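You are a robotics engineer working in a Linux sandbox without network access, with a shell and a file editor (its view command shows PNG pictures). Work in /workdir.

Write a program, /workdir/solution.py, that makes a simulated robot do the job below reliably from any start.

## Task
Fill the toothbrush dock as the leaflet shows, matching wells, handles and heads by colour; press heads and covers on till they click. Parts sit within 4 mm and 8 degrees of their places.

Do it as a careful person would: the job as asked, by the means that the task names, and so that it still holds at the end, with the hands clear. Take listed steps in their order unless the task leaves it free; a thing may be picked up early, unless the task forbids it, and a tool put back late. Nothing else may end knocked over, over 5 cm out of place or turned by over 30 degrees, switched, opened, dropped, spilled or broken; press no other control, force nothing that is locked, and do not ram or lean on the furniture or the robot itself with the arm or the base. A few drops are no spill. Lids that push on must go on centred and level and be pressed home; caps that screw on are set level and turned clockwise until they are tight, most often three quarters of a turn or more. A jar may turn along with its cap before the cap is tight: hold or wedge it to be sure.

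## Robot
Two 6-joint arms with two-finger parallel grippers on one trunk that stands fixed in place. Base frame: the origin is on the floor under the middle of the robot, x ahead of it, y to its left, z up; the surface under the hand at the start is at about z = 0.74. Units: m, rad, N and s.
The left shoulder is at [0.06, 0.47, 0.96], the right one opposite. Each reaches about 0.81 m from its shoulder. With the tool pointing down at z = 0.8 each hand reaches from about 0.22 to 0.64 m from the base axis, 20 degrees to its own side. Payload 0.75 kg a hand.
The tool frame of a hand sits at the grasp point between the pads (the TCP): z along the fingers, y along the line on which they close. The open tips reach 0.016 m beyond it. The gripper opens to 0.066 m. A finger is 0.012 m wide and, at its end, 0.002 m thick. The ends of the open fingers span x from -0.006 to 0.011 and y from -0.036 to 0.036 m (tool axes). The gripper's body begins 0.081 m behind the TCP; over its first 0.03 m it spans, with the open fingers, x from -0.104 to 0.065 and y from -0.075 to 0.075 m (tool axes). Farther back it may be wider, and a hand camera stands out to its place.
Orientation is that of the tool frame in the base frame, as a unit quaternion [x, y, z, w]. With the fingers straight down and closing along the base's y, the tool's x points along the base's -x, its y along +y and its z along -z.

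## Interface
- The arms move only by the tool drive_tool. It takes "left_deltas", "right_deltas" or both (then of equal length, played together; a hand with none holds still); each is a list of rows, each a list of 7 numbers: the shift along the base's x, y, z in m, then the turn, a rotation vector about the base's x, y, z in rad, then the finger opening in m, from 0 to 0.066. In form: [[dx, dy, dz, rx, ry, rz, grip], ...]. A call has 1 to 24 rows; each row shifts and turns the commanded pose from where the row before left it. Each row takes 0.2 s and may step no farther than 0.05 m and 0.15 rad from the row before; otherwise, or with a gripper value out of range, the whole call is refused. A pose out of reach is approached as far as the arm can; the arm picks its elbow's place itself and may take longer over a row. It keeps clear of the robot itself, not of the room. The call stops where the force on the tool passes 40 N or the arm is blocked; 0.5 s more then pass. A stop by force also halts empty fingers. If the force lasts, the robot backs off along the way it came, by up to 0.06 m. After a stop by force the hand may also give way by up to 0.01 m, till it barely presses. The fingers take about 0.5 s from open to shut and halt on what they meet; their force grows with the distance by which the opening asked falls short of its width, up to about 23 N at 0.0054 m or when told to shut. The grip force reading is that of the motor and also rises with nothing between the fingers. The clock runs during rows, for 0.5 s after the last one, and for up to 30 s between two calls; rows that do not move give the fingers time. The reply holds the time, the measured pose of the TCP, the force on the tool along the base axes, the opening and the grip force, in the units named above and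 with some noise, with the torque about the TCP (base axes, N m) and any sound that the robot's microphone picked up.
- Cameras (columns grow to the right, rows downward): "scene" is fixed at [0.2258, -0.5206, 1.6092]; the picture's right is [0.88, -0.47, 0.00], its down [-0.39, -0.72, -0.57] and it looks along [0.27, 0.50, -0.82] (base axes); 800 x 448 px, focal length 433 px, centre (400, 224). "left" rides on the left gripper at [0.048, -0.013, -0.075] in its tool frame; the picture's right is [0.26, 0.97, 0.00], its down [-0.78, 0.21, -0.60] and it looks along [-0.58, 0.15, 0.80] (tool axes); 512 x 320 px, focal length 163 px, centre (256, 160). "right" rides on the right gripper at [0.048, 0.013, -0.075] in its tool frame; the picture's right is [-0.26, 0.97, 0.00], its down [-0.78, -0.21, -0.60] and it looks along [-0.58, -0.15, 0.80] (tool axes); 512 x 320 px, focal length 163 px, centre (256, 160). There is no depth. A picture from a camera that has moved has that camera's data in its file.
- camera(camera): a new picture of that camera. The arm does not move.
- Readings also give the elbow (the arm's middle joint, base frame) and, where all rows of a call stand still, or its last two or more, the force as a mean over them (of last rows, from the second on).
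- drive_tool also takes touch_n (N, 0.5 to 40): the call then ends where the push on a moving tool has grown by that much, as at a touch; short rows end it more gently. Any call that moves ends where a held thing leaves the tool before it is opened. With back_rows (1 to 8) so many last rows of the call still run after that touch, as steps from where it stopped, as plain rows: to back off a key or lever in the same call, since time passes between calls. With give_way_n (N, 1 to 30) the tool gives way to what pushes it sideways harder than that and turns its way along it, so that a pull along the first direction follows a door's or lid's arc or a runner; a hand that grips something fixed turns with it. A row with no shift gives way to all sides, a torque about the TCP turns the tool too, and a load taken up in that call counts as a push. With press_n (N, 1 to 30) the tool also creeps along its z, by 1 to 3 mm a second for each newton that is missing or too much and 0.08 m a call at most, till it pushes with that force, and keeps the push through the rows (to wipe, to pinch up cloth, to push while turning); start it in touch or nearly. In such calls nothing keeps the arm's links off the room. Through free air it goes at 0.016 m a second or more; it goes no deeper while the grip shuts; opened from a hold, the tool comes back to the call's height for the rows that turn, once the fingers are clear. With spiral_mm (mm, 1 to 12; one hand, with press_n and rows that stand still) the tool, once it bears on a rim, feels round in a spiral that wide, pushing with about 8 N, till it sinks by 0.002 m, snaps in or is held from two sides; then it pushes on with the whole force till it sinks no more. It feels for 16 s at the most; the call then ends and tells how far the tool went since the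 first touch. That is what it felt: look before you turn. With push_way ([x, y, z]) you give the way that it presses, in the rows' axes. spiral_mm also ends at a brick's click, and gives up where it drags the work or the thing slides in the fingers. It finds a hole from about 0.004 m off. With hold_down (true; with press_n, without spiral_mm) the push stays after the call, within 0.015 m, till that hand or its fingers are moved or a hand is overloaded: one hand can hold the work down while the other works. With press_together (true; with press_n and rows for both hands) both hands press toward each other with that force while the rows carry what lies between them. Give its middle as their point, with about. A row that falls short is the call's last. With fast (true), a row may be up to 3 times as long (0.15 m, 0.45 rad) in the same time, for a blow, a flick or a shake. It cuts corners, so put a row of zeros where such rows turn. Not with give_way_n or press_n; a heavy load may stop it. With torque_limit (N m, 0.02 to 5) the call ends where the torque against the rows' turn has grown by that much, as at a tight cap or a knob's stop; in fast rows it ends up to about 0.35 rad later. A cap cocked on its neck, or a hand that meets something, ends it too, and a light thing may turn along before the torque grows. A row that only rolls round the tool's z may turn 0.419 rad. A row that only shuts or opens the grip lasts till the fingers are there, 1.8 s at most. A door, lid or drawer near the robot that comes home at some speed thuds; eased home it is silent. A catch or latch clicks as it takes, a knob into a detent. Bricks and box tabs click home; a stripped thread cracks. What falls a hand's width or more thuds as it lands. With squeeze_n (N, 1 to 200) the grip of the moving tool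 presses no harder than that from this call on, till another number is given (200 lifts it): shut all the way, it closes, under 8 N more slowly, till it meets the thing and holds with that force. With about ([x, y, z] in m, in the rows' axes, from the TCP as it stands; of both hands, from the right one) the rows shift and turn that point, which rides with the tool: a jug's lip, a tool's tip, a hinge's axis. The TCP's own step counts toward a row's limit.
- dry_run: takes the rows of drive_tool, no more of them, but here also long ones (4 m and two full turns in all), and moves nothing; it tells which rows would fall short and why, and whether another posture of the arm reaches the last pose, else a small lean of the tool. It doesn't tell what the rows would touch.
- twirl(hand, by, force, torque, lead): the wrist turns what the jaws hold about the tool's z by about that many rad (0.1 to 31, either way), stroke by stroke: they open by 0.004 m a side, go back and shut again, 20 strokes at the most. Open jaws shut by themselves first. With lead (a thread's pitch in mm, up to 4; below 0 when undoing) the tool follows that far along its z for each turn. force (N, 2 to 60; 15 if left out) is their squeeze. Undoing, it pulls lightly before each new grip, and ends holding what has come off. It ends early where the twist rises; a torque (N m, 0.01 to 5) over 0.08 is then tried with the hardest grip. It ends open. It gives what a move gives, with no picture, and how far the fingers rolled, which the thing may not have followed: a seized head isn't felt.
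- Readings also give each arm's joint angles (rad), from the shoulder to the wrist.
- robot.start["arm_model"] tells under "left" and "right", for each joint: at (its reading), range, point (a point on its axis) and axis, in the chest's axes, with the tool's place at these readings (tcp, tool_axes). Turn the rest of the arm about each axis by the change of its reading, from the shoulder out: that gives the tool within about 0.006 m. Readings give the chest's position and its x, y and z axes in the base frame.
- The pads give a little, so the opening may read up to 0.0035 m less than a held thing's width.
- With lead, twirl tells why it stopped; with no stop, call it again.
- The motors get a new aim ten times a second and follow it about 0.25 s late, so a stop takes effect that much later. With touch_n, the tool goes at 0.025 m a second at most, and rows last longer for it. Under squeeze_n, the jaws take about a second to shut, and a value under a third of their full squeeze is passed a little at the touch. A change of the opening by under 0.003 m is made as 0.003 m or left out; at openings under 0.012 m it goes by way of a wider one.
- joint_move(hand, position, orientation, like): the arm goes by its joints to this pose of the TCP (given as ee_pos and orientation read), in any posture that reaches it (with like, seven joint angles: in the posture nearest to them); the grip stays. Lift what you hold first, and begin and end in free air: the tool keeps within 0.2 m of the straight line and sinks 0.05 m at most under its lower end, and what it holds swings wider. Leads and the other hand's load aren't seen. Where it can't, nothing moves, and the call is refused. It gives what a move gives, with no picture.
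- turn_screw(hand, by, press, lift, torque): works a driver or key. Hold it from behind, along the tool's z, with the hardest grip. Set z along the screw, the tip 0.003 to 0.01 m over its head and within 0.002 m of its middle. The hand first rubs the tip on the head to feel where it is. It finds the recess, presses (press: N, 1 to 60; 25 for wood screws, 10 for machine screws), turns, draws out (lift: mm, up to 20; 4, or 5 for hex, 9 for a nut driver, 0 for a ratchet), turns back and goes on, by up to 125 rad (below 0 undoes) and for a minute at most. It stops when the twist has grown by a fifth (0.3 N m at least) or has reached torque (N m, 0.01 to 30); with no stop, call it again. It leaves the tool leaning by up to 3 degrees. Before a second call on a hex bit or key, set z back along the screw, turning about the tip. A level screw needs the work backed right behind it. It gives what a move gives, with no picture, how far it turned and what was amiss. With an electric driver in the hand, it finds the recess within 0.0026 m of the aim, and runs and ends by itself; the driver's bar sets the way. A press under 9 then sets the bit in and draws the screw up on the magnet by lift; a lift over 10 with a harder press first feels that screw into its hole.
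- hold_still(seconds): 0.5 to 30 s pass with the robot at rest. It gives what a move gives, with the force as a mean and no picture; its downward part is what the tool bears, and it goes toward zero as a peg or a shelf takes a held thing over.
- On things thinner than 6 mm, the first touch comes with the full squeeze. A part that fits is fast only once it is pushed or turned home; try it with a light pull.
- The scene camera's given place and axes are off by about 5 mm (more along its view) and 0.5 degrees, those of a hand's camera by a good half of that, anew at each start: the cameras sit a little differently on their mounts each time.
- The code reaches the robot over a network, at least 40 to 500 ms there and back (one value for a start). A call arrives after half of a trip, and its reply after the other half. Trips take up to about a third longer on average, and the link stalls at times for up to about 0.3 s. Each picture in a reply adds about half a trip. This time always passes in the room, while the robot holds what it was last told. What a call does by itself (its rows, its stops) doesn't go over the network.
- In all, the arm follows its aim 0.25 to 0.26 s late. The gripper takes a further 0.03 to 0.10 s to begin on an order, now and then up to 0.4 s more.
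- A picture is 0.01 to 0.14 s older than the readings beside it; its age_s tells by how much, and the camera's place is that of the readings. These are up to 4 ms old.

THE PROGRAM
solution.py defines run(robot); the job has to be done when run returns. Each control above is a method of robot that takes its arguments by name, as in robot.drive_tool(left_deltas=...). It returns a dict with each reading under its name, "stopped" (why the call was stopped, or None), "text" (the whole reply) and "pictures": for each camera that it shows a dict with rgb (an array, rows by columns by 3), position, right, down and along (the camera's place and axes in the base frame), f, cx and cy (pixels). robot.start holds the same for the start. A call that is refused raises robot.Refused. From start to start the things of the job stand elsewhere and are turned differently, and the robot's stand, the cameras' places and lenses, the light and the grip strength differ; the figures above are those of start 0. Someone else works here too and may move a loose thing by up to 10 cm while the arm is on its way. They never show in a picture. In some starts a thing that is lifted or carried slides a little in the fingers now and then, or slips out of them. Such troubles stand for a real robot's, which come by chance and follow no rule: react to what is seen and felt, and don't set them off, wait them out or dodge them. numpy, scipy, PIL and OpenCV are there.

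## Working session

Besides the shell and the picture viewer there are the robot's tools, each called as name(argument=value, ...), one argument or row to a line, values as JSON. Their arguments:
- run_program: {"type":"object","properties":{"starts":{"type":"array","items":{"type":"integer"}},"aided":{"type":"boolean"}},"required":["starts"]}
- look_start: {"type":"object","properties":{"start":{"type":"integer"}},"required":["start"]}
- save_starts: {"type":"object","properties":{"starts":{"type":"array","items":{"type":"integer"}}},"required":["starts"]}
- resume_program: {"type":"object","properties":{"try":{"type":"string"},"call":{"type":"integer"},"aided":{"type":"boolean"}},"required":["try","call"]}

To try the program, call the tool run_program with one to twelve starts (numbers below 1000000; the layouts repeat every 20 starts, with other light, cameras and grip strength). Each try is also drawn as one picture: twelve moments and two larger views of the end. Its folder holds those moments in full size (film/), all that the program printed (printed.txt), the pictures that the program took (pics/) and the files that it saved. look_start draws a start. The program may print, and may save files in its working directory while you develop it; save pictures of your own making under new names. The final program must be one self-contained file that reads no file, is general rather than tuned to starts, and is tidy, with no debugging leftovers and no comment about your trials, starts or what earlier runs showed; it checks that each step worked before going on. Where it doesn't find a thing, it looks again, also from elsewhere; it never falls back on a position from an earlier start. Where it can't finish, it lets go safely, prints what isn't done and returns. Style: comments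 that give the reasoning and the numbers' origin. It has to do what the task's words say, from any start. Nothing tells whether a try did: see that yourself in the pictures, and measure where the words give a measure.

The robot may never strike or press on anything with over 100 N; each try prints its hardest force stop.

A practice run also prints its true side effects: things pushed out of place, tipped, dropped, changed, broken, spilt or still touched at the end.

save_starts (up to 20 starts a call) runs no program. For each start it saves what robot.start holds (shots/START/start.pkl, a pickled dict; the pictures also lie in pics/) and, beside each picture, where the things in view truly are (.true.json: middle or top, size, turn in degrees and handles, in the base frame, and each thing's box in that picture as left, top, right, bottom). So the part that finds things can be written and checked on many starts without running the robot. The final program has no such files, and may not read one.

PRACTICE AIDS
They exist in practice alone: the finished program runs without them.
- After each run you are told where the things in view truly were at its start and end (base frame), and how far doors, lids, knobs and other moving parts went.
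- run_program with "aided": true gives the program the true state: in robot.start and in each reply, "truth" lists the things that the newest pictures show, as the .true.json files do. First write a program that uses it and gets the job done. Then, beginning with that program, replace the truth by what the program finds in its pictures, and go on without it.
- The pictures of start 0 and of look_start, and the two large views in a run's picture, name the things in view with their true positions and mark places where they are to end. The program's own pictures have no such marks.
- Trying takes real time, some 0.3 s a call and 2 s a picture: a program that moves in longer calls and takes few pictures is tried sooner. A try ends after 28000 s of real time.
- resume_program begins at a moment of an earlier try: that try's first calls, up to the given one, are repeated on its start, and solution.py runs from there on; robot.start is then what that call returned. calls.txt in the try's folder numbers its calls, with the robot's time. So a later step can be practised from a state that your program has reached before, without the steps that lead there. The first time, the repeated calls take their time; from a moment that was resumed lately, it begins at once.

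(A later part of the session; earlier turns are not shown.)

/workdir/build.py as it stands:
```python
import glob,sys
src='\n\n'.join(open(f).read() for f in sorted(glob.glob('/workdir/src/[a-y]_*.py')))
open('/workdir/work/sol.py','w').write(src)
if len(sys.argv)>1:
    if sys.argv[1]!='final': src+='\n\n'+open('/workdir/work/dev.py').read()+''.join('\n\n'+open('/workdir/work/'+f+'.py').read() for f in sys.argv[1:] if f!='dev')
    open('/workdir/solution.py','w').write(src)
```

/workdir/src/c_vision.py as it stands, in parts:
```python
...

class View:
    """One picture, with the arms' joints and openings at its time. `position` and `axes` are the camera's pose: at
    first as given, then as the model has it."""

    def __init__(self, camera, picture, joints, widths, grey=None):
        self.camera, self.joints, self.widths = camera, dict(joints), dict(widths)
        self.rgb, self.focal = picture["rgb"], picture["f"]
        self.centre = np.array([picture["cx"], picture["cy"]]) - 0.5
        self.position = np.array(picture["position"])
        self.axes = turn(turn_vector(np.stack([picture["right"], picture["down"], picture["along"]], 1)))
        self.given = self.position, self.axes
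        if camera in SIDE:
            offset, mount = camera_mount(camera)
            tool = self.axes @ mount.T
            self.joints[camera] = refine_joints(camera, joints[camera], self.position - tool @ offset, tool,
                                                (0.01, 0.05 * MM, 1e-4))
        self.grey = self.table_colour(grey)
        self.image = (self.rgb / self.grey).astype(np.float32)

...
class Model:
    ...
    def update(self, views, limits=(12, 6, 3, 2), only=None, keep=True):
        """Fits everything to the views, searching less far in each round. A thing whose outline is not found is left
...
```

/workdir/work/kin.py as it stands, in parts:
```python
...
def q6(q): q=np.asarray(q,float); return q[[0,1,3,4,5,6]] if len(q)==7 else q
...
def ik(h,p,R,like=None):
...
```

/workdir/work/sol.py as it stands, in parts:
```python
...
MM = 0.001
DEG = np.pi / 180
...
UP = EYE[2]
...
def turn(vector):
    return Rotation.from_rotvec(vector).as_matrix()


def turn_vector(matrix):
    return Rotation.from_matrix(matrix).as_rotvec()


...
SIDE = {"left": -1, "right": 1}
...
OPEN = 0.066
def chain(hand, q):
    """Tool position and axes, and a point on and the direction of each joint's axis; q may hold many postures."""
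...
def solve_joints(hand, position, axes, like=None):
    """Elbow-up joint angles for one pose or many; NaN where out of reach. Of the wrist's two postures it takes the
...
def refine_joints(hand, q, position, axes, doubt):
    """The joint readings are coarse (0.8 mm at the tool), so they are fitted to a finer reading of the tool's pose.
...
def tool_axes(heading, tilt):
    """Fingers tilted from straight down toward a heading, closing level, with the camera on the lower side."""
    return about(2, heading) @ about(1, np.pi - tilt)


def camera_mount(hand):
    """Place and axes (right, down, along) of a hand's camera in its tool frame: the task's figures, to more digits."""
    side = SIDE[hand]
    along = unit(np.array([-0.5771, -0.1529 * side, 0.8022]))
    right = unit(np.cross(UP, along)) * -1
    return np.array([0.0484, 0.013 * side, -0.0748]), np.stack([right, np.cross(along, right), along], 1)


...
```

```bash
cd /workdir; python3 - <<'E'
s=open('/workdir/src/c_vision.py').read()
a=s.index("        if camera in SIDE:\n            offset, mount"); b=s.index("        self.grey = self.table_colour")
s=s[:a]+s[b:]
s=s.replace('''        self.position = np.array(picture["position"])
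        self.axes = turn(turn_vector(np.stack([picture["right"], picture["down"], picture["along"]], 1)))
        self.given = self.position, self.axes
''','''        self.position, self.axes = self.given = given_pose(picture)
''').replace('class View:','''def given_pose(picture):
    axes = np.stack([picture["right"], picture["down"], picture["along"]], 1)
    return np.array(picture["position"]), turn(turn_vector(axes))


class View:''')
open('/workdir/src/c_vision.py','w').write(s)
E
cat > src/e_motion.py <<'E'
# ---------------------------------------------------------------- moving the arms

# Friction makes each joint stop this far short of its command, and its load makes it sag by SAG times the torque of a
# kilogram at the elbow, at the wrist and in the hand (rad per kg m). Fitted to commands and readings.
PLAY = np.array([5, 9.75, 9.5, 5, 3.25, 6.5]) * 1e-3
SAG = np.array([[0, 0, 0], [0.024, 0.02, 0.02], [0, 0.015, 0.015], [0, 0, 0.04], [0, 0, 0.04], [0, 0, 0]])
ROWS, ROW_SHIFT, ROW_TURN = 24, 0.045, 0.14


def levers(hand, q):
    _, axes, points, ways = chain(hand, q)
    masses = np.array([points[2], points[3], points[3] + 0.1 * axes[:, 2]])
    return np.einsum("jmk,jk->jm", np.cross(masses - points[:, None], -UP), ways)


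def sag(hand, q):
    return (levers(hand, q) * SAG).sum(1)


class Rig:
    """The two arms. Poses are given as the joint readings wanted; drive_tool's rows add to the last command, so the
    command is tracked here, as joint angles too."""

    def __init__(self, robot):
        self.robot = robot
        self.joints, self.widths, self.command, self.grey = {}, {}, {}, {}
        self.grip = dict.fromkeys(SIDE, OPEN)
        self.trim = {hand: np.zeros(6) for hand in SIDE}
        self.offset = {hand: np.zeros(3) for hand in SIDE}
        self.note(robot.start)

    def note(self, reply):
        self.reply = reply
        for hand in SIDE:
            axes = Rotation.from_quat(reply[hand + "_orientation"]).as_matrix()
            self.joints[hand] = refine_joints(hand, np.delete(reply[hand + "_joint angles"], 2),
                                              reply[hand + "_ee_pos"] + self.offset[hand], axes, (0.001, 0.2 * MM, 0.0015))
            self.widths[hand] = reply[hand + "_width"]

    def look(self, *cameras):
        """New views. A hand's picture tells its pose more finely than the readings, whose offset is learnt here."""
        pictures = {camera: self.robot.camera(camera=camera)["pictures"][camera] for camera in cameras}
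        for hand in set(cameras) & set(SIDE):
            (position, axes), (offset, mount) = given_pose(pictures[hand]), camera_mount(hand)
            axes = axes @ mount.T
            position = position - axes @ offset
            self.joints[hand] = refine_joints(hand, self.joints[hand], position, axes, (0.01, 0.05 * MM, 1e-4))
            self.offset[hand] += 0.3 * (position - self.reply[hand + "_ee_pos"] - self.offset[hand])
        views = [View(camera, pictures[camera], self.joints, self.widths, self.grey.get(camera)) for camera in cameras]
        self.grey.update({view.camera: view.grey for view in views})
        return views

    def rest(self, hand, q):
        """The command that holds the arm at q with no help from friction, so that it does not creep."""
        return q - sag(hand, q) - self.trim[hand]

    def anchor(self, hand, q):
        """Goes to q by joint_move, which sets the command anew where it is not known."""
        command = self.rest(hand, q)
        position, axes = chain(hand, command)[:2]
        self.note(self.robot.joint_move(hand=hand, position=position.tolist(),
                                        orientation=Rotation.from_matrix(axes).as_quat().tolist(),
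                                        like=np.insert(command, 2, 0).tolist()))
        self.command[hand] = command

    def send(self, hand, commands, **options):
        """Plays joint commands, one a row. Gives the reason if the robot stopped early."""
        for first in range(0, len(commands), ROWS):
            batch = commands[first:first + ROWS]
            positions, axes = chain(hand, np.array([self.command[hand], *batch]))[:2]
            rows = np.c_[np.diff(positions, axis=0), turn_vector(axes[1:] @ np.swapaxes(axes[:-1], 1, 2)),
                         np.full(len(batch), self.grip[hand])]
            self.note(self.robot.drive_tool(**{hand + "_deltas": rows.tolist()}, **options))
            self.command[hand] = batch[-1]
            if self.reply["stopped"]:
                return self.reply["stopped"]
        return None

    def rows_between(self, hand, start, end, pace):
        """Joint angles on the straight way in joint space, at most `pace` times a full row apart."""
        positions, axes = chain(hand, np.linspace(start, end, 9))[:2]
        turns = turn_vector(axes[1:] @ np.swapaxes(axes[:-1], 1, 2))
        need = max(np.linalg.norm(np.diff(positions, axis=0), axis=1).max() / ROW_SHIFT,
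                   np.linalg.norm(turns, axis=1).max() / ROW_TURN, np.abs(end - start).max() / 8 / 0.2)
        return list(np.linspace(start, end, int(8 * need / pace) + 2)[1:])

    def glide(self, hand, path, pace=0.7, learn=True):
        """Follows joint waypoints. Each joint's command leads by its play, and comes back to rest at the end."""
        commands, here = [], self.joints[hand]
        for goal in path:
            lead = PLAY * np.clip((goal - here) / 0.0008, -1, 1)
            commands += [self.rest(hand, q) + lead for q in self.rows_between(hand, here, goal, pace)]
            here = goal
        commands += [commands[-1]] * 2 + [self.rest(hand, here)]
        commands = self.rows_between(hand, self.command[hand], commands[0], 1) + commands[1:]
        stopped = self.send(hand, commands)
        if learn and not stopped:
            self.trim[hand] += 0.7 * np.clip(self.joints[hand] - here, -0.004, 0.004)
        return stopped

    def fingers(self, hand, width, **options):
        self.grip[hand] = float(np.clip(width, 0, OPEN))
        return self.send(hand, [self.command[hand]], **options)
E
cat > work/dev.py <<'E'
# ---- dev hooks
import pickle as _pk, time as _time
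np.set_printoptions(precision=1,suppress=True,linewidth=200)
LOG=dict(views=[],moves=[],truth={},events=[])
class Spy:
    def __init__(s,robot): s._r=robot; s.start=robot.start; s.Refused=robot.Refused; s.n=0; s.truth=robot.start.get('truth',[])
    def __getattr__(s,k):
        def f(**kw):
            s.n+=1; r=getattr(s._r,k)(**kw)
            if k=='camera':
                s.truth=r.get('truth',[])
                for t in s.truth: LOG['truth'][(t['name'],tuple(t['centre']))]=t
            return r
        return f
_look,_glide=Rig.look,Rig.glide
def _l(s,*c):
    V=_look(s,*c)
    for v in V: LOG['views'].append(dict(camera=v.camera,rgb=v.rgb,f=v.focal,centre=v.centre,given=v.given,joints=v.joints,widths=v.widths,n=s.robot.n,truth=s.robot.truth))
    return V
def _g(s,hand,path,*a,**k):
    q0=s.joints[hand].copy(); tr=s.trim[hand].copy(); r=_glide(s,hand,path,*a,**k)
    LOG['moves'].append((hand,q0,np.array(path),s.joints[hand].copy(),tr,s.command[hand].copy(),s.robot.n)); return r
Rig.look,Rig.glide=_l,_g
def dump(): _pk.dump(LOG,open('log.pkl','wb'))
E
cat > work/p_survey.py <<'E'
SURVEY=[(0.3,-0.49,0.98,20,15),(0.45,-0.51,0.96,110,0),(0.56,-0.44,0.98,100,-5),(0.56,-0.3,0.98,105,-5),(0.5,-0.25,0.96,35,45),(0.53,-0.21,0.96,-80,-5),(0.46,-0.1,0.96,-70,-5),(0.45,-0.1,1.0,25,35),(0.32,-0.13,0.98,30,-5)]
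def stance(h,x,y,z,a,t): s=SIDE[h]; return solve_joints(h,np.array([x,y*s,z]),tool_axes(a*s*DEG,t*DEG))
def run(robot):
    robot=Spy(robot); rig=Rig(robot); rng=np.random.default_rng(int(robot.start['left_ee_pos'][0]*1e4))
    for h in SIDE: rig.anchor(h,stance(h,.27,-.5,1.05,0,10))
    rig.look('scene')
    for h in SIDE:
        for c in SURVEY:
            q=stance(h,*c); r=rig.glide(h,[q]); rig.look(h)
            if r: print(r)
        for k in range(3):
            q=stance(h,*rng.uniform([.35,-.4,1.0,0,50],[.55,-.1,1.03,60,90]))
            if np.isnan(q).any(): continue
            r=rig.glide(h,[q]); e=(rig.joints[h]-q)*1e3
            if r or np.abs(e).max()>15: print(h,q,e,r)
            q=q+rng.normal(size=6)*.003; rig.glide(h,[q])
        rig.glide(h,[stance(h,.27,-.5,1.05,0,10)])
    dump()
E
python3 build.py p_survey
```

```text
(no output)
```

run_program(
  starts=[0,3],
  aided=true,
)

```text
start 0: the program ran to its end; ended at 125 s after 58 calls; force stops 0; side effects: none; picture: runs/006_start0/film.png
truly, at the start (base frame, m): toothbrush dock middle [0.539, 0.015, 0.758], turned -27.0 degrees; blue toothbrush handle middle [0.549, 0.307, 0.817], turned -89.0 degrees; pink toothbrush handle middle [0.548, 0.379, 0.817], turned -89.0 degrees; green toothbrush handle middle [0.55, 0.235, 0.817], turned -89.0 degrees; yellow toothbrush handle middle [0.484, 0.27, 0.817], turned -89.0 degrees; toothpaste pump middle [0.507, 0.124, 0.774], turned 88.0 degrees; blue brush head middle [0.488, -0.24, 0.782], turned -90.0 degrees; brush cover middle [0.428, -0.368, 0.753], turned 179.0 degrees; pink brush head middle [0.488, -0.34, 0.782], turned -90.0 degrees; brush cover middle [0.496, -0.149, 0.758], turned 162.0 degrees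; green brush head middle [0.487, -0.19, 0.782], turned -90.0 degrees; brush cover middle [0.521, -0.231, 0.761], turned -171.0 degrees; yellow brush head middle [0.488, -0.29, 0.782], turned -90.0 degrees; brush cover middle [0.433, -0.141, 0.753], turned 20.0 degrees; handle board middle [0.516, 0.306, 0.744], turned -89.0 degrees; brush head board middle [0.52, -0.265, 0.749], turned -90.0 degrees
truly, at the end (base frame, m): toothbrush dock middle [0.539, 0.015, 0.758], turned -27.0 degrees; blue toothbrush handle middle [0.549, 0.307, 0.817], turned -89.0 degrees; pink toothbrush handle middle [0.548, 0.379, 0.817], turned -89.0 degrees; green toothbrush handle middle [0.55, 0.235, 0.817], turned -89.0 degrees; yellow toothbrush handle middle [0.484, 0.27, 0.817], turned -89.0 degrees; toothpaste pump middle [0.507, 0.124, 0.774], turned 88.0 degrees; blue brush head middle [0.488, -0.24, 0.782], turned -90.0 degrees; brush cover middle [0.428, -0.368, 0.753], turned 179.0 degrees; pink brush head middle [0.488, -0.34, 0.782], turned -90.0 degrees; brush cover middle [0.496, -0.149, 0.758], turned 162.0 degrees; green brush head middle [0.487, -0.19, 0.782], turned -90.0 degrees; brush cover middle [0.521, -0.231, 0.761], turned -171.0 degrees; yellow brush head middle [0.488, -0.29, 0.782], turned -90.0 degrees; brush cover middle [0.433, -0.141, 0.753], turned 20.0 degrees; handle board middle [0.516, 0.306, 0.744], turned -89.0 degrees
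right [ 0.5 -0.1  2.2 -1.3 -0.3  1.2] [  3.5   0.    1.8 -20.3   3.6  23.8] None

start 3: the program ran to its end; ended at 119 s after 56 calls; force stops 0; side effects: none; picture: runs/006_start3/film.png
truly, at the start (base frame, m): toothbrush dock middle [0.589, 0.123, 0.758], turned -86.0 degrees; blue toothbrush handle middle [0.618, 0.415, 0.817], turned -88.0 degrees; pink toothbrush handle middle [0.615, 0.487, 0.817], turned -88.0 degrees; green toothbrush handle middle [0.621, 0.343, 0.817], turned -88.0 degrees; yellow toothbrush handle middle [0.554, 0.376, 0.817], turned -88.0 degrees; toothpaste pump middle [0.523, 0.428, 0.811], turned 90.0 degrees; blue brush head middle [0.538, -0.14, 0.782], turned -90.0 degrees; brush cover middle [0.477, -0.068, 0.753], turned 82.0 degrees; pink brush head middle [0.538, -0.24, 0.782], turned -90.0 degrees; brush cover middle [0.571, -0.304, 0.753], turned 30.0 degrees; green brush head middle [0.538, -0.09, 0.782], turned -90.0 degrees; brush cover middle [0.513, -0.301, 0.753], turned 28.0 degrees; yellow brush head middle [0.538, -0.19, 0.782], turned -90.0 degrees; brush cover middle [0.607, -0.04, 0.752], turned 93.0 degrees; brush head board middle [0.57, -0.165, 0.749], turned -90.0 degrees; handle board middle [0.585, 0.413, 0.744], turned -88.0 degrees
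truly, at the end (base frame, m): toothbrush dock middle [0.589, 0.123, 0.758], turned -86.0 degrees; blue toothbrush handle middle [0.618, 0.415, 0.817], turned -88.0 degrees; pink toothbrush handle middle [0.615, 0.487, 0.817], turned -88.0 degrees; green toothbrush handle middle [0.621, 0.343, 0.817], turned -88.0 degrees; yellow toothbrush handle middle [0.554, 0.376, 0.817], turned -88.0 degrees; toothpaste pump middle [0.523, 0.428, 0.811], turned 90.0 degrees; blue brush head middle [0.538, -0.14, 0.782], turned -90.0 degrees; brush cover middle [0.477, -0.068, 0.753], turned 82.0 degrees; pink brush head middle [0.538, -0.24, 0.782], turned -90.0 degrees; brush cover middle [0.571, -0.304, 0.753], turned 30.0 degrees; green brush head middle [0.538, -0.09, 0.782], turned -90.0 degrees; brush cover middle [0.513, -0.301, 0.753], turned 28.0 degrees; yellow brush head middle [0.538, -0.19, 0.782], turned -90.0 degrees; brush cover middle [0.607, -0.04, 0.752], turned 93.0 degrees; handle board middle [0.585, 0.413, 0.744], turned -88.0 degrees
left [ 0.6 -0.2  2.5  0.8 -0.4 -0.6] [ -9.1  -1.    1.1  20.4   5.1 -17.2] None
right [ 0.7 -0.3  2.4 -0.5 -0.2  0.4] [  1.4  -1.6  -0.4  17.9   3.1 -18.6] None
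```

```bash
cd /workdir/work; cat > t8.py <<'E'
from dv import *
M=[]
for f in sys.argv[1:]: M+=pickle.load(open(f,'rb'))['moves']
np.set_printoptions(precision=1)
for h,q0,path,q,tr,cmd,n in M[:16]: print(h,np.sign(path[-1]-q0).astype(int),(q-path[-1])*1e3,(q-cmd)*1e3)
np.set_printoptions(precision=4)
for j in range(6):
    A=[];y=[]
    for h,q0,path,q,tr,cmd,n in M:
        if abs(path[-1][j]-q0[j])>.03 and abs(q[4])>.45: A.append(np.r_[levers(h,q)[j],np.sign(path[-1][j]-q0[j]),1]); y.append((q-cmd)[j])
    A,y=np.array(A),np.array(y); x=np.linalg.lstsq(A,y,rcond=1e-6)[0]; print(j,len(y),x,np.std(y-A@x))
E
python3 t8.py ../runs/006*/log.pkl
```

```text
left [-1  1  1  1 -1 -1] [ 0.3  8.   0.9 -1.4 -2.1  2.3] [ 0.3 14.   9.9 -1.9 -1.3  2.3]
left [ 1  1 -1 -1  1 -1] [-2.7 -4.  -5.7 -2.4  7.  -2.4] [-2.5 17.   3.6 -3.3  5.5 -0.8]
left [ 1  1 -1 -1  1  1] [ 4.2 -5.8  2.3  3.9 -3.8 -0.9] [ 2.5 19.   9.1  1.6 -2.4 -0.9]
left [ 1  1 -1 -1  1  1] [  6.5 -13.3   9.1  -6.6  -0.3   1.4] [ 7.6 10.6 17.5 -6.1 -1.7  0.8]
left [ 1 -1  1  1 -1  1] [-4.9  6.6  0.7 -8.1  2.5  4.5] [ -1.   18.7  11.7 -11.2   3.2   4.8]
left [ 1  1 -1 -1  1  1] [-1.8 -2.6 -9.2  2.1  7.7 -4.9] [-0.7 21.5  2.6 -3.7  8.  -1.7]
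left [ 1  1 -1 -1  1  1] [  4.6 -10.6  10.    0.4  -6.9   1.9] [ 4.5 12.1 19.  -3.9 -3.7  2.2]
left [ 1 -1  1 -1 -1 -1] [-3.4  7.   1.5  5.3 -2.6 -5.9] [-0.8 21.1 13.8  2.5 -0.5 -4.2]
left [ 1  1 -1  1  1 -1] [ 1.1 -4.5 -1.3  0.7  1.8 -0.2] [ 1.4 12.1 11.2 -0.3 -0.1 -1.3]
left [-1 -1  1 -1 -1  1] [-3.5  2.2 -0.1  8.2  4.3 -6.6] [-2.4  8.8 11.5  7.3  7.2 -7.9]
left [ 1 -1  1 -1 -1  1] [  0.1   1.   -2.8 -21.3   4.4  19.1] [ -1.2   9.1   8.8 -19.5  10.1  15. ]
left [-1 -1  1 -1  1  1] [ -6.8   0.3  -1.1   9.8  -4.4 -12.3] [ -8.1   6.2   9.1  10.    2.4 -13.6]
left [ 1 -1  1 -1  1  1] [ -3.1  -0.7   3.    8.6  -2.6 -10.1] [ -7.2   5.4  12.5  11.6   1.4 -14.1]
left [ 1  1 -1  1 -1 -1] [ 5.1  2.9 -0.1 -2.5  1.   3.9] [-1.2 14.4 10.6  4.8  3.3 -3. ]
left [-1 -1 -1  1  1 -1] [4.8 2.5 0.8 2.4 1.7 1. ] [ 1.3 16.  11.4  7.9  4.7 -3.2]
left [-1 -1  1 -1  1  1] [-4.  -6.1 -1.7 -6.8  8.3 -0.9] [-4.6 -3.2 10.3 -1.9 11.6 -4.4]
0 39 [ 0.     -0.      0.      0.0009  0.0012] 0.0038002206903088548
1 39 [-0.0156 -0.0664  0.1225  0.0008 -0.0087] 0.004531845037512341
2 42 [ 0.      0.0508  0.04    0.0003 -0.0162] 0.006074817515777613
3 34 [ 0.      0.      0.0637  0.0011 -0.0009] 0.0033377654420340057
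4 38 [0.0107 0.     0.0635 0.0008 0.0015] 0.003955763201820178
5 42 [0.0108 0.     0.     0.0016 0.0004] 0.003953490118740768
```

```bash
cd /workdir/work; cat > t9.py <<'E'
from dv import *
M=[]
for f in sys.argv[1:]: M+=pickle.load(open(f,'rb'))['moves']
np.set_printoptions(precision=1)
for i,(h,q0,path,q,tr,cmd,n) in enumerate(M):
    if np.abs(path[-1]-q0).max()<.05: print(h,'q4 %.2f'%q[4],'want',(path[-1]-q0)*1e3,'got',(q-q0)*1e3,'dcmd',(cmd-M[i-1][5])*1e3)
for h,q0,path,q,tr,cmd,n in M[:9]+M[14:23]: print(h,(path[-1]-q0).round(2).tolist(),(q-cmd-sag(h,q))*1e3)
E
python3 t9.py ../runs/006*/log.pkl; head -c 1500 ../runs/006_start0/calls.txt; cat a2.py | head -30; ls ../runs/004_start1
```

```text
left q4 -0.30 want [ 0.  -8.2  3.1 -6.7 -4.   3.9] got [  0.2  -7.2   0.3 -28.    0.4  23. ] dcmd [-1.  -7.4  3.  -1.2 -2.6  0.1]
left q4 0.20 want [  6.9  -1.4   1.8 -10.    2.6  11.8] got [ 3.8 -2.1  4.8 -1.4  0.1  1.7] dcmd [ 2.9 -1.3  1.4 -3.   1.1  2.2]
left q4 -0.68 want [-6.3 -5.8 -0.5  5.4  2.4 -0.4] got [-1.6 -3.3  0.3  7.7  4.1  0.5] dcmd [-4.  -4.9 -0.6  4.6  2.7  0.8]
right q4 -0.31 want [  0.9  -0.7  -5.6  22.3   1.2 -24.3] got [  0.1  -0.6  -5.6   9.    3.1 -11.9] dcmd [ 2.  -0.7 -5.1  4.8  2.3 -3.3]
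right q4 -1.03 want [ 6.9 -3.5  3.2  6.3 -3.4 -3. ] got [ 5.  -2.2  6.5  9.1 -3.1 -8.8] dcmd [-0.5  0.5  2.4  4.4 -4.1 -3.5]
right q4 0.62 want [ -4.2   5.1  -8.1   1.2   3.2 -12. ] got [ -4.8   1.8  -6.7  16.    7.1 -15. ] dcmd [-3.   4.  -5.  -1.   2.1 -0.8]
left q4 -0.39 want [  5.7  -2.2   0.9 -17.   -4.1  17.3] got [  5.4  -0.6   2.  -34.7  -7.3  26. ] dcmd [-0.6 -2.5  1.2  0.6 -1.7  3. ]
left q4 -0.72 want [-4.   3.6  0.9 -7.3 -3.2  0.9] got [-9.4  3.1  5.2 -6.3 -1.7  0.1] dcmd [-3.3  2.6  0.9 -1.9 -2.8  0.2]
left q4 0.26 want [ 3.9 -0.   2.6  0.4 11.7 -7.2] got [ 6.7  0.3  9.1 -2.1 14.  -9.2] dcmd [ 4.9  0.9  1.6 -2.1  5.8 -3.1]
right q4 -0.21 want [ -4.5  -1.1  -5.2 -23.3  -2.6  17.1] got [-11.2  -1.5  -2.2 -24.6  -6.2  19.4] dcmd [-4.1 -1.6 -5.4 -8.2 -1.7  1.3]
right q4 -0.79 want [-2.2  1.4  2.7  1.5 -3.6  2.2] got [-0.4  2.8  3.6 10.7 -9.   5. ] dcmd [-2.   1.8  1.4  0.8 -2.6  2. ]
right q4 0.44 want [  3.7   1.7  -4.    9.7 -16.6  -6.6] got [  6.2  10.1  -5.1  15.5 -20.7 -10.6] dcmd [ 3.5  0.9 -2.9 -0.5 -9.5  3.2]
left [-0.03, 0.09, 0.19, 0.12, -0.33, -0.43] [ 0.3  7.9  0.9 -1.4 -2.1  2.3]
left [0.09, 0.66, -0.63, -0.15, 0.19, -1.43] [-2.5 -1.2 -5.1 -3.4  5.5 -0.8]
left [0.2, 0.37, -0.61, -0.08, 0.24, 0.38] [ 2.5 -5.7  0.1  1.3 -2.5 -0.9]
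left [0.26, 0.15, -0.24, -0.0, 0.12, 0.17] [  7.6 -16.    8.5  -6.5  -1.6   0.8]
left [0.04, -0.53, 1.12, 0.59, -1.33, 0.85] [ -1.    1.    3.  -10.7   1.    4.8]
left [0.07, 0.55, -1.07, -0.4, 1.23, 2.49] [-0.7 -5.3 -6.5 -3.4  7.9 -1.7]
left [0.24, 0.04, -0.05, -0.0, 0.01, 0.08] [  4.5 -15.1   9.9  -3.6  -3.9   2.2]
left [0.12, -0.41, 0.67, -0.4, -0.76, -1.37] [-0.8 -0.5  4.3  1.6 -2.4 -4.2]
left [0.06, 0.03, -0.11, 0.35, 0.7, -0.19] [ 1.4 -9.   2.5 -0.2  0.2 -1.3]
left [-0.01, -0.01, -0.0, 0.01, 0.0, -0.0] [ 1.3 -0.9  2.9  5.8  3.1 -3.2]
left [-1.28, -0.7, 0.09, -1.48, 2.1, 0.95] [-4.6 -7.6  1.  -1.8 10.9 -4.4]
right [-0.03, 0.09, 0.19, 0.13, -0.33, -0.43] [ 2.4  0.5  5.6  3.3 -2.2 -4.4]
right [0.09, 0.66, -0.64, -0.16, 0.19, -1.42] [ 2.9 -3.5 -0.8 -4.6 -1.7  5.4]
right [0.19, 0.36, -0.61, -0.08, 0.25, 0.36] [ 2.7 -8.1  5.  -1.7 -4.4  1.5]
right [0.26, 0.15, -0.25, 0.0, 0.12, 0.16] [  4.5 -11.1   5.    0.1  -2.3   2.6]
right [0.04, -0.54, 1.13, 0.58, -1.33, 0.85] [ 2.4 -0.9  3.  -8.1  3.  12.7]
right [0.07, 0.54, -1.07, -0.39, 1.23, 2.47] [ 0.6 -5.1 -4.5 -0.  -0.2 -1.6]
right [0.24, 0.03, -0.05, -0.01, 0.02, 0.07] [  3.2 -10.1   3.7  -2.9  -4.2   0.4]
1 2.1 s joint_move
2 4.1 s joint_move
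3 4.2 s camera
4 6.6 s drive_tool
5 6.8 s camera
6 11.5 s drive_tool
7 11.7 s camera
8 14.0 s drive_tool
9 14.2 s camera
10 16.5 s drive_tool
11 16.7 s camera
12 21.8 s drive_tool
13 22.0 s camera
14 27.6 s drive_tool
15 29.3 s drive_tool
16 29.5 s camera
17 31.8 s drive_tool
18 32.0 s camera
19 37.3 s drive_tool
20 37.5 s camera
21 40.4 s drive_tool
22 40.6 s camera
23 45.1 s drive_tool
24 46.6 s drive_tool
25 49.1 s drive_tool
26 50.5 s drive_tool
27 55.6 s drive_tool
28 57.1 s drive_tool
29 62.5 s drive_tool
30 64.8 s drive_tool
31 67.0 s drive_tool
32 67.2 s camera
33 71.9 s drive_tool
34 72.1 s camera
35 74.4 s drive_tool
36 74.6 s camera
37 76.9 s drive_tool
38 77.1 s camera
39 81.9 s drive_tool
40 82.0 s camera
41 87.6 s drive_tool
42 89.0 s drive_tool
43 89.2 s camera
44 91.5 s drive_tool
45 91.7 s camera
46 97.0 s drive_tool
47 97.2 s camera
48 100.1 s drive_tool
49 100.3 s camera
50 105.8 s drive_tool
51 106.7 s drive_tool
52 108.2 s drive_tool
53 111.1 s drive_tool
54 112.5 s drive_tool
55 116.8 s drive_tool
56 118.3 s drive_tool
57 123.8 s drive_tool
58 124.8 s drive_tool
from kin import *
import pickle,sys
np.set_printoptions(precision=1,suppress=True,linewidth=200)
for f in sys.argv[1:]:
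  log=pickle.load(open(f,'rb'))
  for h in SIDE:
    Q=[];D=[]
    for i,(tag,cmd,r) in enumerate(log[1:]):
        qc=ik(h,*cmd[h]); q=q6(r[h+'_joint angles']); Q.append(q);D.append(q-qc)
    Q=np.array(Q);D=np.array(D)*1e3;M=np.diff(Q,axis=0)*1e3;D=D[1:]
    print(f,h,Q[0].round(2).tolist())
    for j in range(6):
        s=''
        for name,sel in(('small',np.arange(len(M))<126),('rand0',(np.arange(len(M))>=126)&(np.arange(len(M))%2==0)),('rand2',(np.arange(len(M))>=126)&(np.arange(len(M))%2==1))):
            a=D[sel&(M[:,j]>3),j];b=D[sel&(M[:,j]<-3),j]
            s+=' | %s +: %.1f±%.1f -: %.1f±%.1f'%(name,a.mean(),a.std(),b.mean(),b.std())
        print('  j',j,s)
calls.txt
film
film.png
log.pkl
pics
printed.txt
solution.py
```

```bash
cd /workdir/work; python3 a2.py ../runs/004_start1/log.pkl; sed -n 1,40p ../runs/004_start1/solution.py; python3 - <<'E'
from kin import *
import pickle
np.set_printoptions(precision=1,suppress=True,linewidth=200)
log=pickle.load(open('../runs/004_start1/log.pkl','rb')); h='left'
q0=None
for tag,cmd,r in log[1:45]:
    qc=ik(h,*cmd[h]); q=q6(r[h+'_joint angles'])
    if q0 is None: q0=qc
    print(tag,(qc-q0)*1e3,(q-q0)*1e3)
E
```

```text
../runs/004_start1/log.pkl left [0.61, 0.03, 2.01, 0.02, 0.35, -0.03]
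  j 0  | small +: -5.1±1.4 -: 3.4±1.6 | rand0 +: -3.2±1.5 -: 2.5±2.3 | rand2 +: -4.8±1.5 -: 2.9±1.8
  j 1  | small +: 6.7±1.6 -: 26.4±1.5 | rand0 +: 5.3±2.2 -: 26.0±2.3 | rand2 +: 7.1±1.5 -: 25.8±3.2
  j 2  | small +: 1.2±2.9 -: 18.3±2.7 | rand0 +: 0.6±4.3 -: 19.7±3.2 | rand2 +: -1.2±5.8 -: 18.1±3.2
  j 3  | small +: 2.0±8.2 -: 6.8±6.1 | rand0 +: -6.3±8.0 -: 5.9±6.9 | rand2 +: -0.9±9.3 -: 8.3±7.4
  j 4  | small +: -0.6±3.1 -: 4.3±4.1 | rand0 +: -1.6±3.4 -: 8.6±4.4 | rand2 +: 1.7±3.2 -: 8.8±5.8
  j 5  | small +: -11.9±7.5 -: -2.5±9.0 | rand0 +: -8.2±8.7 -: 6.6±8.8 | rand2 +: -10.7±7.1 -: 2.8±9.1
../runs/004_start1/log.pkl right [0.61, 0.03, 2.0, 0.01, 0.36, -0.02]
  j 0  | small +: -5.0±2.2 -: 5.5±1.4 | rand0 +: -1.8±2.0 -: 4.8±2.6 | rand2 +: -3.6±2.5 -: 5.2±2.8
  j 1  | small +: 6.6±1.6 -: 26.4±1.1 | rand0 +: 6.4±2.0 -: 27.4±3.1 | rand2 +: 7.0±3.0 -: 25.6±1.8
  j 2  | small +: 0.4±2.3 -: 18.3±2.1 | rand0 +: -4.3±4.0 -: 21.6±3.3 | rand2 +: 1.3±4.2 -: 14.9±4.9
  j 3  | small +: -8.6±4.8 -: -0.1±8.3 | rand0 +: -10.1±11.0 -: 10.9±8.1 | rand2 +: -6.2±9.7 -: 3.3±9.7
  j 4  | small +: 2.4±3.8 -: 8.2±4.3 | rand0 +: 0.2±4.7 -: 10.6±4.6 | rand2 +: 3.7±3.3 -: 9.5±4.5
  j 5  | small +: -4.3±7.6 -: 8.2±6.1 | rand0 +: -9.8±7.8 -: 11.4±12.8 | rand2 +: -5.8±9.8 -: 8.4±9.3
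import sys; sys.path.insert(0,'/workdir/work')
from kin import *
import pickle
def run(robot):
    log=[]; cmd={}
    def rec(tag,r):
        r=dict(r); r.pop('truth',None); log.append((tag,{h:(c[0].copy(),c[1].copy()) for h,c in cmd.items()},r))
    def jm(h,p,R):
        cmd[h]=[np.array(p),R]; rec('jm',robot.joint_move(hand=h,position=list(p),orientation=quat(R),like=q7(ik(h,np.array(p),R))))
    def step(d,still=0):
        kw={}
        for h in cmd:
            dd=np.array(d,float)
            if h=='left': dd[[1,3,5]]*=-1
            kw[h+'_deltas']=[list(dd)+[0.066]]+[[0]*6+[0.066]]*still
            cmd[h][0]=cmd[h][0]+dd[:3]; cmd[h][1]=ex(dd[3:])@cmd[h][1]
        rec('step',robot.drive_tool(**kw))
    jm('left',[0.45,0.2,0.99],tool(-35,45)); jm('right',[0.45,-0.2,0.99],tool(35,45))
    for ax in (2,0,1):
        for sg,n in((1,8),(-1,12),(1,8)):
            for i in range(n):
                d=np.zeros(6); d[ax]=0.002*sg; step(d)
    for i in range(3): rec('hold',robot.hold_still(seconds=2))
    for ax in (3,4,5):
        for sg,n in((1,5),(-1,8)):
            for i in range(n):
                d=np.zeros(6); d[ax]=0.015*sg; step(d)
    rng=np.random.default_rng(0); acc=np.zeros(6)
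    for i in range(40):
        t=rng.uniform(-1,1,6)*[.014,.014,.014,.04,.04,.04]; step(t-acc,still=2*(i%2)); acc=t
    pickle.dump(log,open('log.pkl','wb'))
jm [0. 0. 0. 0. 0. 0.] [ 3.7 25.3  2.4  5.1  3.1 -5.7]
step [ 0.  -2.9 -3.9 -0.3  6.7  0.3] [ 3.7 24.3  2.4  7.1  7.1 -5.7]
step [ 0.  -5.7 -7.8 -0.6 13.4  0.6] [ 3.7 18.3  2.4  7.1 12.1 -5.7]
step [  0.   -8.4 -11.7  -0.8  20.1   0.9] [ 2.7 17.3  2.4  8.1 19.1 -7.7]
step [  0.  -11.2 -15.7  -1.1  26.9   1.2] [ 2.7 15.3  0.4  8.1 23.1 -7.7]
step [  0.  -13.8 -19.7  -1.4  33.6   1.4] [ 2.7 13.3 -1.6  8.1 31.1 -9.7]
step [  0.  -16.5 -23.8  -1.6  40.3   1.7] [ 2.7  8.3 -4.6  8.1 40.1 -9.7]
step [  0.  -19.1 -27.9  -1.8  47.    2. ] [ 2.7  8.3 -8.6  7.1 43.1 -9.7]
step [  0.  -21.6 -32.1  -2.1  53.7   2.2] [  2.7   4.3 -11.6   7.1  50.1  -9.7]
step [  0.  -19.1 -27.9  -1.8  47.    2. ] [  2.7   3.3 -13.6   7.1  50.1  -9.7]
step [  0.  -16.5 -23.8  -1.6  40.3   1.7] [  2.7   3.3 -13.6   5.1  42.1  -9.7]
step [  0.  -13.8 -19.7  -1.4  33.6   1.4] [  2.7   3.3 -13.6   8.1  36.1  -9.7]
step [  0.  -11.2 -15.7  -1.1  26.9   1.2] [  0.7   3.3 -11.6  10.1  30.1 -12.7]
step [  0.   -8.4 -11.7  -0.8  20.1   0.9] [  0.7   3.3  -6.6  10.1  21.1 -12.7]
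step [ 0.  -5.7 -7.8 -0.6 13.4  0.6] [  0.7   3.3  -6.6  10.1  16.1 -12.7]
step [ 0.  -2.9 -3.9 -0.3  6.7  0.3] [  0.7   3.3  -1.6   8.1   9.1 -10.7]
step [0. 0. 0. 0. 0. 0.] [  0.7   6.3   5.4   7.1   0.1 -10.7]
step [ 0.   2.9  3.8  0.3 -6.7 -0.3] [  0.7   8.3   9.4   8.1  -4.9 -10.7]
step [  0.    5.8   7.6   0.6 -13.4  -0.7] [  0.7  13.3  11.4   7.1 -11.9 -10.7]
step [  0.    8.8  11.3   1.  -20.2  -1. ] [  0.7  15.3  14.4  10.1 -17.9  -9.7]
step [  0.   11.8  15.    1.3 -26.9  -1.4] [  0.7  17.3  18.4   8.1 -22.9  -9.7]
step [  0.    8.8  11.3   1.  -20.2  -1. ] [  0.7  20.3  18.4  10.1 -22.9 -10.7]
step [  0.    5.8   7.6   0.6 -13.4  -0.7] [  0.7  20.3  18.4  10.1 -17.9 -10.7]
step [ 0.   2.9  3.8  0.3 -6.7 -0.3] [  0.7  20.3  18.4  10.1 -10.9 -10.7]
step [0. 0. 0. 0. 0. 0.] [  0.7  20.3  18.4   7.1   0.1 -10.7]
step [ 0.  -2.9 -3.9 -0.3  6.7  0.3] [ 0.7 20.3 16.4  5.1  5.1 -9.7]
step [ 0.  -5.7 -7.8 -0.6 13.4  0.6] [  0.7  18.3   9.4   5.1  12.1 -10.7]
step [  0.   -8.4 -11.7  -0.8  20.1   0.9] [  0.7  18.3   5.4   7.1  17.1 -10.7]
step [  0.  -11.2 -15.7  -1.1  26.9   1.2] [  0.7  17.3   2.4   7.1  24.1 -10.7]
step [ -3.4  -6.1 -21.9   5.5  28.   -7.3] [ -1.3  15.3  -1.6  15.1  26.1 -17.7]
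step [ -6.7  -1.  -28.   11.9  29.2 -15.7] [ -4.3  15.3  -8.6  21.1  26.1 -24.7]
step [-10.1   4.  -34.2  18.2  30.4 -23.9] [ -8.3  15.3 -15.6  26.1  30.1 -31.7]
step [-13.4   9.1 -40.5  24.5  31.7 -32.1] [-11.3  17.3 -20.6  33.1  30.1 -40.7]
step [-16.6  14.2 -46.8  30.6  33.1 -40. ] [-15.3  22.3 -27.6  40.1  31.1 -49.7]
step [-19.9  19.3 -53.1  36.6  34.4 -47.9] [-18.3  27.3 -34.6  45.1  33.1 -56.7]
step [-23.1  24.4 -59.5  42.6  35.9 -55.6] [-20.3  31.3 -41.6  50.1  35.1 -63.7]
step [-26.2  29.5 -65.9  48.4  37.3 -63.2] [-22.3  36.3 -46.6  52.1  36.1 -66.7]
step [-23.1  24.4 -59.5  42.6  35.9 -55.6] [-22.3  36.3 -46.6  49.1  36.1 -66.7]
step [-19.9  19.3 -53.1  36.6  34.4 -47.9] [-22.3  36.3 -46.6  43.1  36.1 -59.7]
step [-16.6  14.2 -46.8  30.6  33.1 -40. ] [-20.3  36.3 -44.6  36.1  36.1 -51.7]
step [-13.4   9.1 -40.5  24.5  31.7 -32.1] [-18.3  34.3 -37.6  33.1  35.1 -47.7]
step [-10.1   4.  -34.2  18.2  30.4 -23.9] [-17.3  29.3 -30.6  29.1  35.1 -42.7]
step [ -6.7  -1.  -28.   11.9  29.2 -15.7] [-13.3  27.3 -29.6  21.1  35.1 -30.7]
step [ -3.4  -6.1 -21.9   5.5  28.   -7.3] [-10.3  22.3 -22.6  15.1  31.1 -21.7]
```

```bash
cd /workdir; cat > work/p_servo.py <<'E'
def stance(h,x,y,z,a,t): s=SIDE[h]; return solve_joints(h,np.array([x,y*s,z]),tool_axes(a*s*DEG,t*DEG))
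def run(robot):
    robot=Spy(robot); rig=Rig(robot); rng=np.random.default_rng(0); out=[]
    for h in SIDE: rig.anchor(h,stance(h,.27,-.5,1.05,0,10))
    for h,c in(('right',(.56,-.06,.97,40,42)),('left',(.46,-.2,1.0,20,30))):
        q0=stance(h,*c); rig.glide(h,[q0]); rig.look(h)
        for name in 'ABC':
            for k in range(7):
                goal=q0+rng.normal(size=6)*.012; last=np.zeros(6)
                for it in range(4):
                    q=rig.joints[h].copy(); c0=rig.command[h].copy(); e=goal-q; s=np.sign(e)*(np.abs(e)>.0005)
                    if name=='A':
                        cm=np.where(s*last>0,c0+e,np.where(s==0,c0,rig.rest(h,goal)+s*PLAY*.7)); last=np.where(s!=0,s,last)
                        rig.send(h,[(c0+cm)/2,cm,cm])
                    elif name=='B':
                        cm=rig.rest(h,goal)+s*PLAY; rig.send(h,list(np.linspace(c0,cm,5)[1:])+[cm,cm,rig.rest(h,goal)]); rig.trim[h]+=.6*(rig.joints[h]-goal)
                    else:
                        cm=rig.rest(h,goal); rig.send(h,[cm+PLAY*a for a in(1.4,1.4,-1.3,-1.3,1.2,1.2,-1.1,-1.1,1,1,-.9,-.9,.7,.7,-.4,0)]); rig.trim[h]+=.8*(rig.joints[h]-goal)
                    out.append((h,name,it,e,rig.joints[h]-goal,rig.joints[h]-rig.command[h],chain(h,rig.joints[h])[0]-chain(h,goal)[0]))
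        for k in range(4):
            q=rig.joints[h].copy(); rig.note(robot.hold_still(seconds=1)) if k<2 else rig.send(h,[rig.command[h]]*3); print((rig.joints[h]-q)*1e3)
        rig.glide(h,[stance(h,.27,-.5,1.05,0,10)])
    for h in SIDE:
        for name in 'ABC':
            for it in range(4):
                L=[o for o in out if o[:3]==(h,name,it)]; print(h,name,it,np.sqrt(np.mean([o[4]**2 for o in L],0))*1e3,np.sqrt(np.mean([o[6]**2 for o in L],0))*1e3)
    LOG['out']=out; dump()
E
python3 build.py p_servo
```

```text
(no output)
```

run_program(
  starts=[1],
)

```text
start 1: the program ran to its end; ended at 422 s after 186 calls; force stops 0; side effects: none; picture: runs/007_start1/film.png
truly, at the start (base frame, m): toothbrush dock middle [0.514, 0.008, 0.758], turned 37.0 degrees; blue toothbrush handle middle [0.551, 0.297, 0.817], turned -86.0 degrees; pink toothbrush handle middle [0.546, 0.368, 0.817], turned -86.0 degrees; green toothbrush handle middle [0.556, 0.225, 0.817], turned -86.0 degrees; yellow toothbrush handle middle [0.488, 0.256, 0.817], turned -86.0 degrees; toothpaste pump middle [0.489, 0.349, 0.811], turned -50.0 degrees; blue brush head middle [0.487, -0.241, 0.782], turned -87.0 degrees; brush cover middle [0.411, -0.33, 0.753], turned -154.0 degrees; pink brush head middle [0.492, -0.341, 0.782], turned -87.0 degrees; brush cover middle [0.557, -0.421, 0.753], turned 71.0 degrees; green brush head middle [0.485, -0.191, 0.782], turned -87.0 degrees; brush cover middle [0.446, -0.452, 0.753], turned -121.0 degrees; yellow brush head middle [0.49, -0.291, 0.782], turned -87.0 degrees; brush cover middle [0.341, -0.228, 0.753], turned -156.0 degrees; handle board middle [0.518, 0.294, 0.744], turned -86.0 degrees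; brush head board middle [0.52, -0.265, 0.749], turned -87.0 degrees
truly, at the end (base frame, m): toothbrush dock middle [0.514, 0.008, 0.758], turned 37.0 degrees; blue toothbrush handle middle [0.551, 0.297, 0.817], turned -86.0 degrees; pink toothbrush handle middle [0.546, 0.368, 0.817], turned -86.0 degrees; green toothbrush handle middle [0.556, 0.225, 0.817], turned -86.0 degrees; yellow toothbrush handle middle [0.488, 0.256, 0.817], turned -86.0 degrees; toothpaste pump middle [0.489, 0.349, 0.811], turned -50.0 degrees; blue brush head middle [0.487, -0.241, 0.782], turned -87.0 degrees; brush cover middle [0.411, -0.33, 0.753], turned -154.0 degrees; pink brush head middle [0.492, -0.341, 0.782], turned -87.0 degrees; brush cover middle [0.557, -0.421, 0.753], turned 71.0 degrees; green brush head middle [0.485, -0.191, 0.782], turned -87.0 degrees; brush cover middle [0.446, -0.452, 0.753], turned -121.0 degrees; yellow brush head middle [0.49, -0.291, 0.782], turned -87.0 degrees; brush cover middle [0.341, -0.228, 0.753], turned -156.0 degrees; handle board middle [0.518, 0.294, 0.744], turned -86.0 degrees
[-0.5 -0.1 -0.2  2.1  2.  -0.5]
[-0.  -0.2 -0.2 -0.3 -0.5 -0.2]
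[-0.1  0.5 -1.7 -0.   1.9 -0. ]
[-0.3 -0.3  0.   0.2  0.1 -0.1]
[ 0.1 -0.2  0.2 -0.2 -1.   0. ]
[0. 0. 0. 0. 0. 0.]
[ 0.2 -0.   0.   0.1  0.   0. ]
[ 0.2 -0.3  0.3 -0.2 -0.2  0.1]
left A 0 [2.  3.6 3.7 2.4 3.7 3.2] [0.7 0.8 2. ]
left A 1 [2.  2.9 2.4 3.3 4.5 4.2] [0.8 1.1 1.6]
left A 2 [2.8 2.5 1.3 7.5 4.1 7.6] [1.1 0.7 1.1]
left A 3 [2.5 1.9 2.2 5.6 5.1 8.4] [0.8 1.1 0.9]
left B 0 [1.6 3.3 3.3 5.  3.4 4.9] [0.8 1.1 1.3]
left B 1 [1.2 1.6 3.9 4.8 4.4 5.3] [0.9 1.  1.5]
left B 2 [1.  1.4 5.6 3.4 4.5 3.4] [1.2 1.  1.7]
left B 3 [1.9 1.3 3.3 3.1 1.8 4.6] [0.8 0.9 1.2]
left C 0 [3.4 1.7 2.4 3.9 4.1 3.9] [0.9 1.3 0.8]
left C 1 [3.1 1.9 3.7 5.  2.4 7.2] [1.  1.2 1.9]
left C 2 [2.1 2.6 3.7 4.2 3.1 3.9] [1.1 1.6 1.5]
left C 3 [2.5 1.7 2.9 4.9 3.4 3.3] [0.9 0.8 0.9]
right A 0 [3.9 5.6 3.4 3.5 3.5 4. ] [1.3 2.4 3.9]
right A 1 [3.1 1.9 3.9 5.3 6.8 2.5] [1.4 2.2 1. ]
right A 2 [1.1 1.5 3.5 4.5 3.5 3.5] [0.9 0.8 0.8]
right A 3 [1.1 2.1 4.  4.6 6.7 4.6] [0.6 1.  1.3]
right B 0 [2.2 7.1 4.5 6.  6.8 5.7] [1.2 0.9 4. ]
right B 1 [1.6 4.  5.8 6.5 3.9 6.8] [1.  0.8 2.9]
right B 2 [1.5 2.5 4.5 7.  5.4 4.7] [1.2 1.  1.8]
right B 3 [1.  1.5 4.2 5.2 5.1 4.5] [0.9 0.9 2.2]
right C 0 [1.2 4.7 6.6 4.9 4.9 4.6] [1.3 1.3 3.8]
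right C 1 [1.8 1.8 2.  4.2 4.4 5.5] [1.  1.1 1. ]
right C 2 [2.1 1.7 7.6 6.5 6.4 6.6] [1.1 1.2 3. ]
right C 3 [0.7 2.6 7.7 5.1 3.5 4.4] [1.2 0.7 3.1]
```

```bash
cat /workdir/runs/007_start1/printed.txt
```

```text
[-0.5 -0.1 -0.2  2.1  2.  -0.5]
[-0.  -0.2 -0.2 -0.3 -0.5 -0.2]
[-0.1  0.5 -1.7 -0.   1.9 -0. ]
[-0.3 -0.3  0.   0.2  0.1 -0.1]
[ 0.1 -0.2  0.2 -0.2 -1.   0. ]
[0. 0. 0. 0. 0. 0.]
[ 0.2 -0.   0.   0.1  0.   0. ]
[ 0.2 -0.3  0.3 -0.2 -0.2  0.1]
left A 0 [2.  3.6 3.7 2.4 3.7 3.2] [0.7 0.8 2. ]
left A 1 [2.  2.9 2.4 3.3 4.5 4.2] [0.8 1.1 1.6]
left A 2 [2.8 2.5 1.3 7.5 4.1 7.6] [1.1 0.7 1.1]
left A 3 [2.5 1.9 2.2 5.6 5.1 8.4] [0.8 1.1 0.9]
left B 0 [1.6 3.3 3.3 5.  3.4 4.9] [0.8 1.1 1.3]
left B 1 [1.2 1.6 3.9 4.8 4.4 5.3] [0.9 1.  1.5]
left B 2 [1.  1.4 5.6 3.4 4.5 3.4] [1.2 1.  1.7]
left B 3 [1.9 1.3 3.3 3.1 1.8 4.6] [0.8 0.9 1.2]
left C 0 [3.4 1.7 2.4 3.9 4.1 3.9] [0.9 1.3 0.8]
left C 1 [3.1 1.9 3.7 5.  2.4 7.2] [1.  1.2 1.9]
left C 2 [2.1 2.6 3.7 4.2 3.1 3.9] [1.1 1.6 1.5]
left C 3 [2.5 1.7 2.9 4.9 3.4 3.3] [0.9 0.8 0.9]
right A 0 [3.9 5.6 3.4 3.5 3.5 4. ] [1.3 2.4 3.9]
right A 1 [3.1 1.9 3.9 5.3 6.8 2.5] [1.4 2.2 1. ]
right A 2 [1.1 1.5 3.5 4.5 3.5 3.5] [0.9 0.8 0.8]
right A 3 [1.1 2.1 4.  4.6 6.7 4.6] [0.6 1.  1.3]
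right B 0 [2.2 7.1 4.5 6.  6.8 5.7] [1.2 0.9 4. ]
right B 1 [1.6 4.  5.8 6.5 3.9 6.8] [1.  0.8 2.9]
right B 2 [1.5 2.5 4.5 7.  5.4 4.7] [1.2 1.  1.8]
right B 3 [1.  1.5 4.2 5.2 5.1 4.5] [0.9 0.9 2.2]
right C 0 [1.2 4.7 6.6 4.9 4.9 4.6] [1.3 1.3 3.8]
right C 1 [1.8 1.8 2.  4.2 4.4 5.5] [1.  1.1 1. ]
right C 2 [2.1 1.7 7.6 6.5 6.4 6.6] [1.1 1.2 3. ]
right C 3 [0.7 2.6 7.7 5.1 3.5 4.4] [1.2 0.7 3.1]
```

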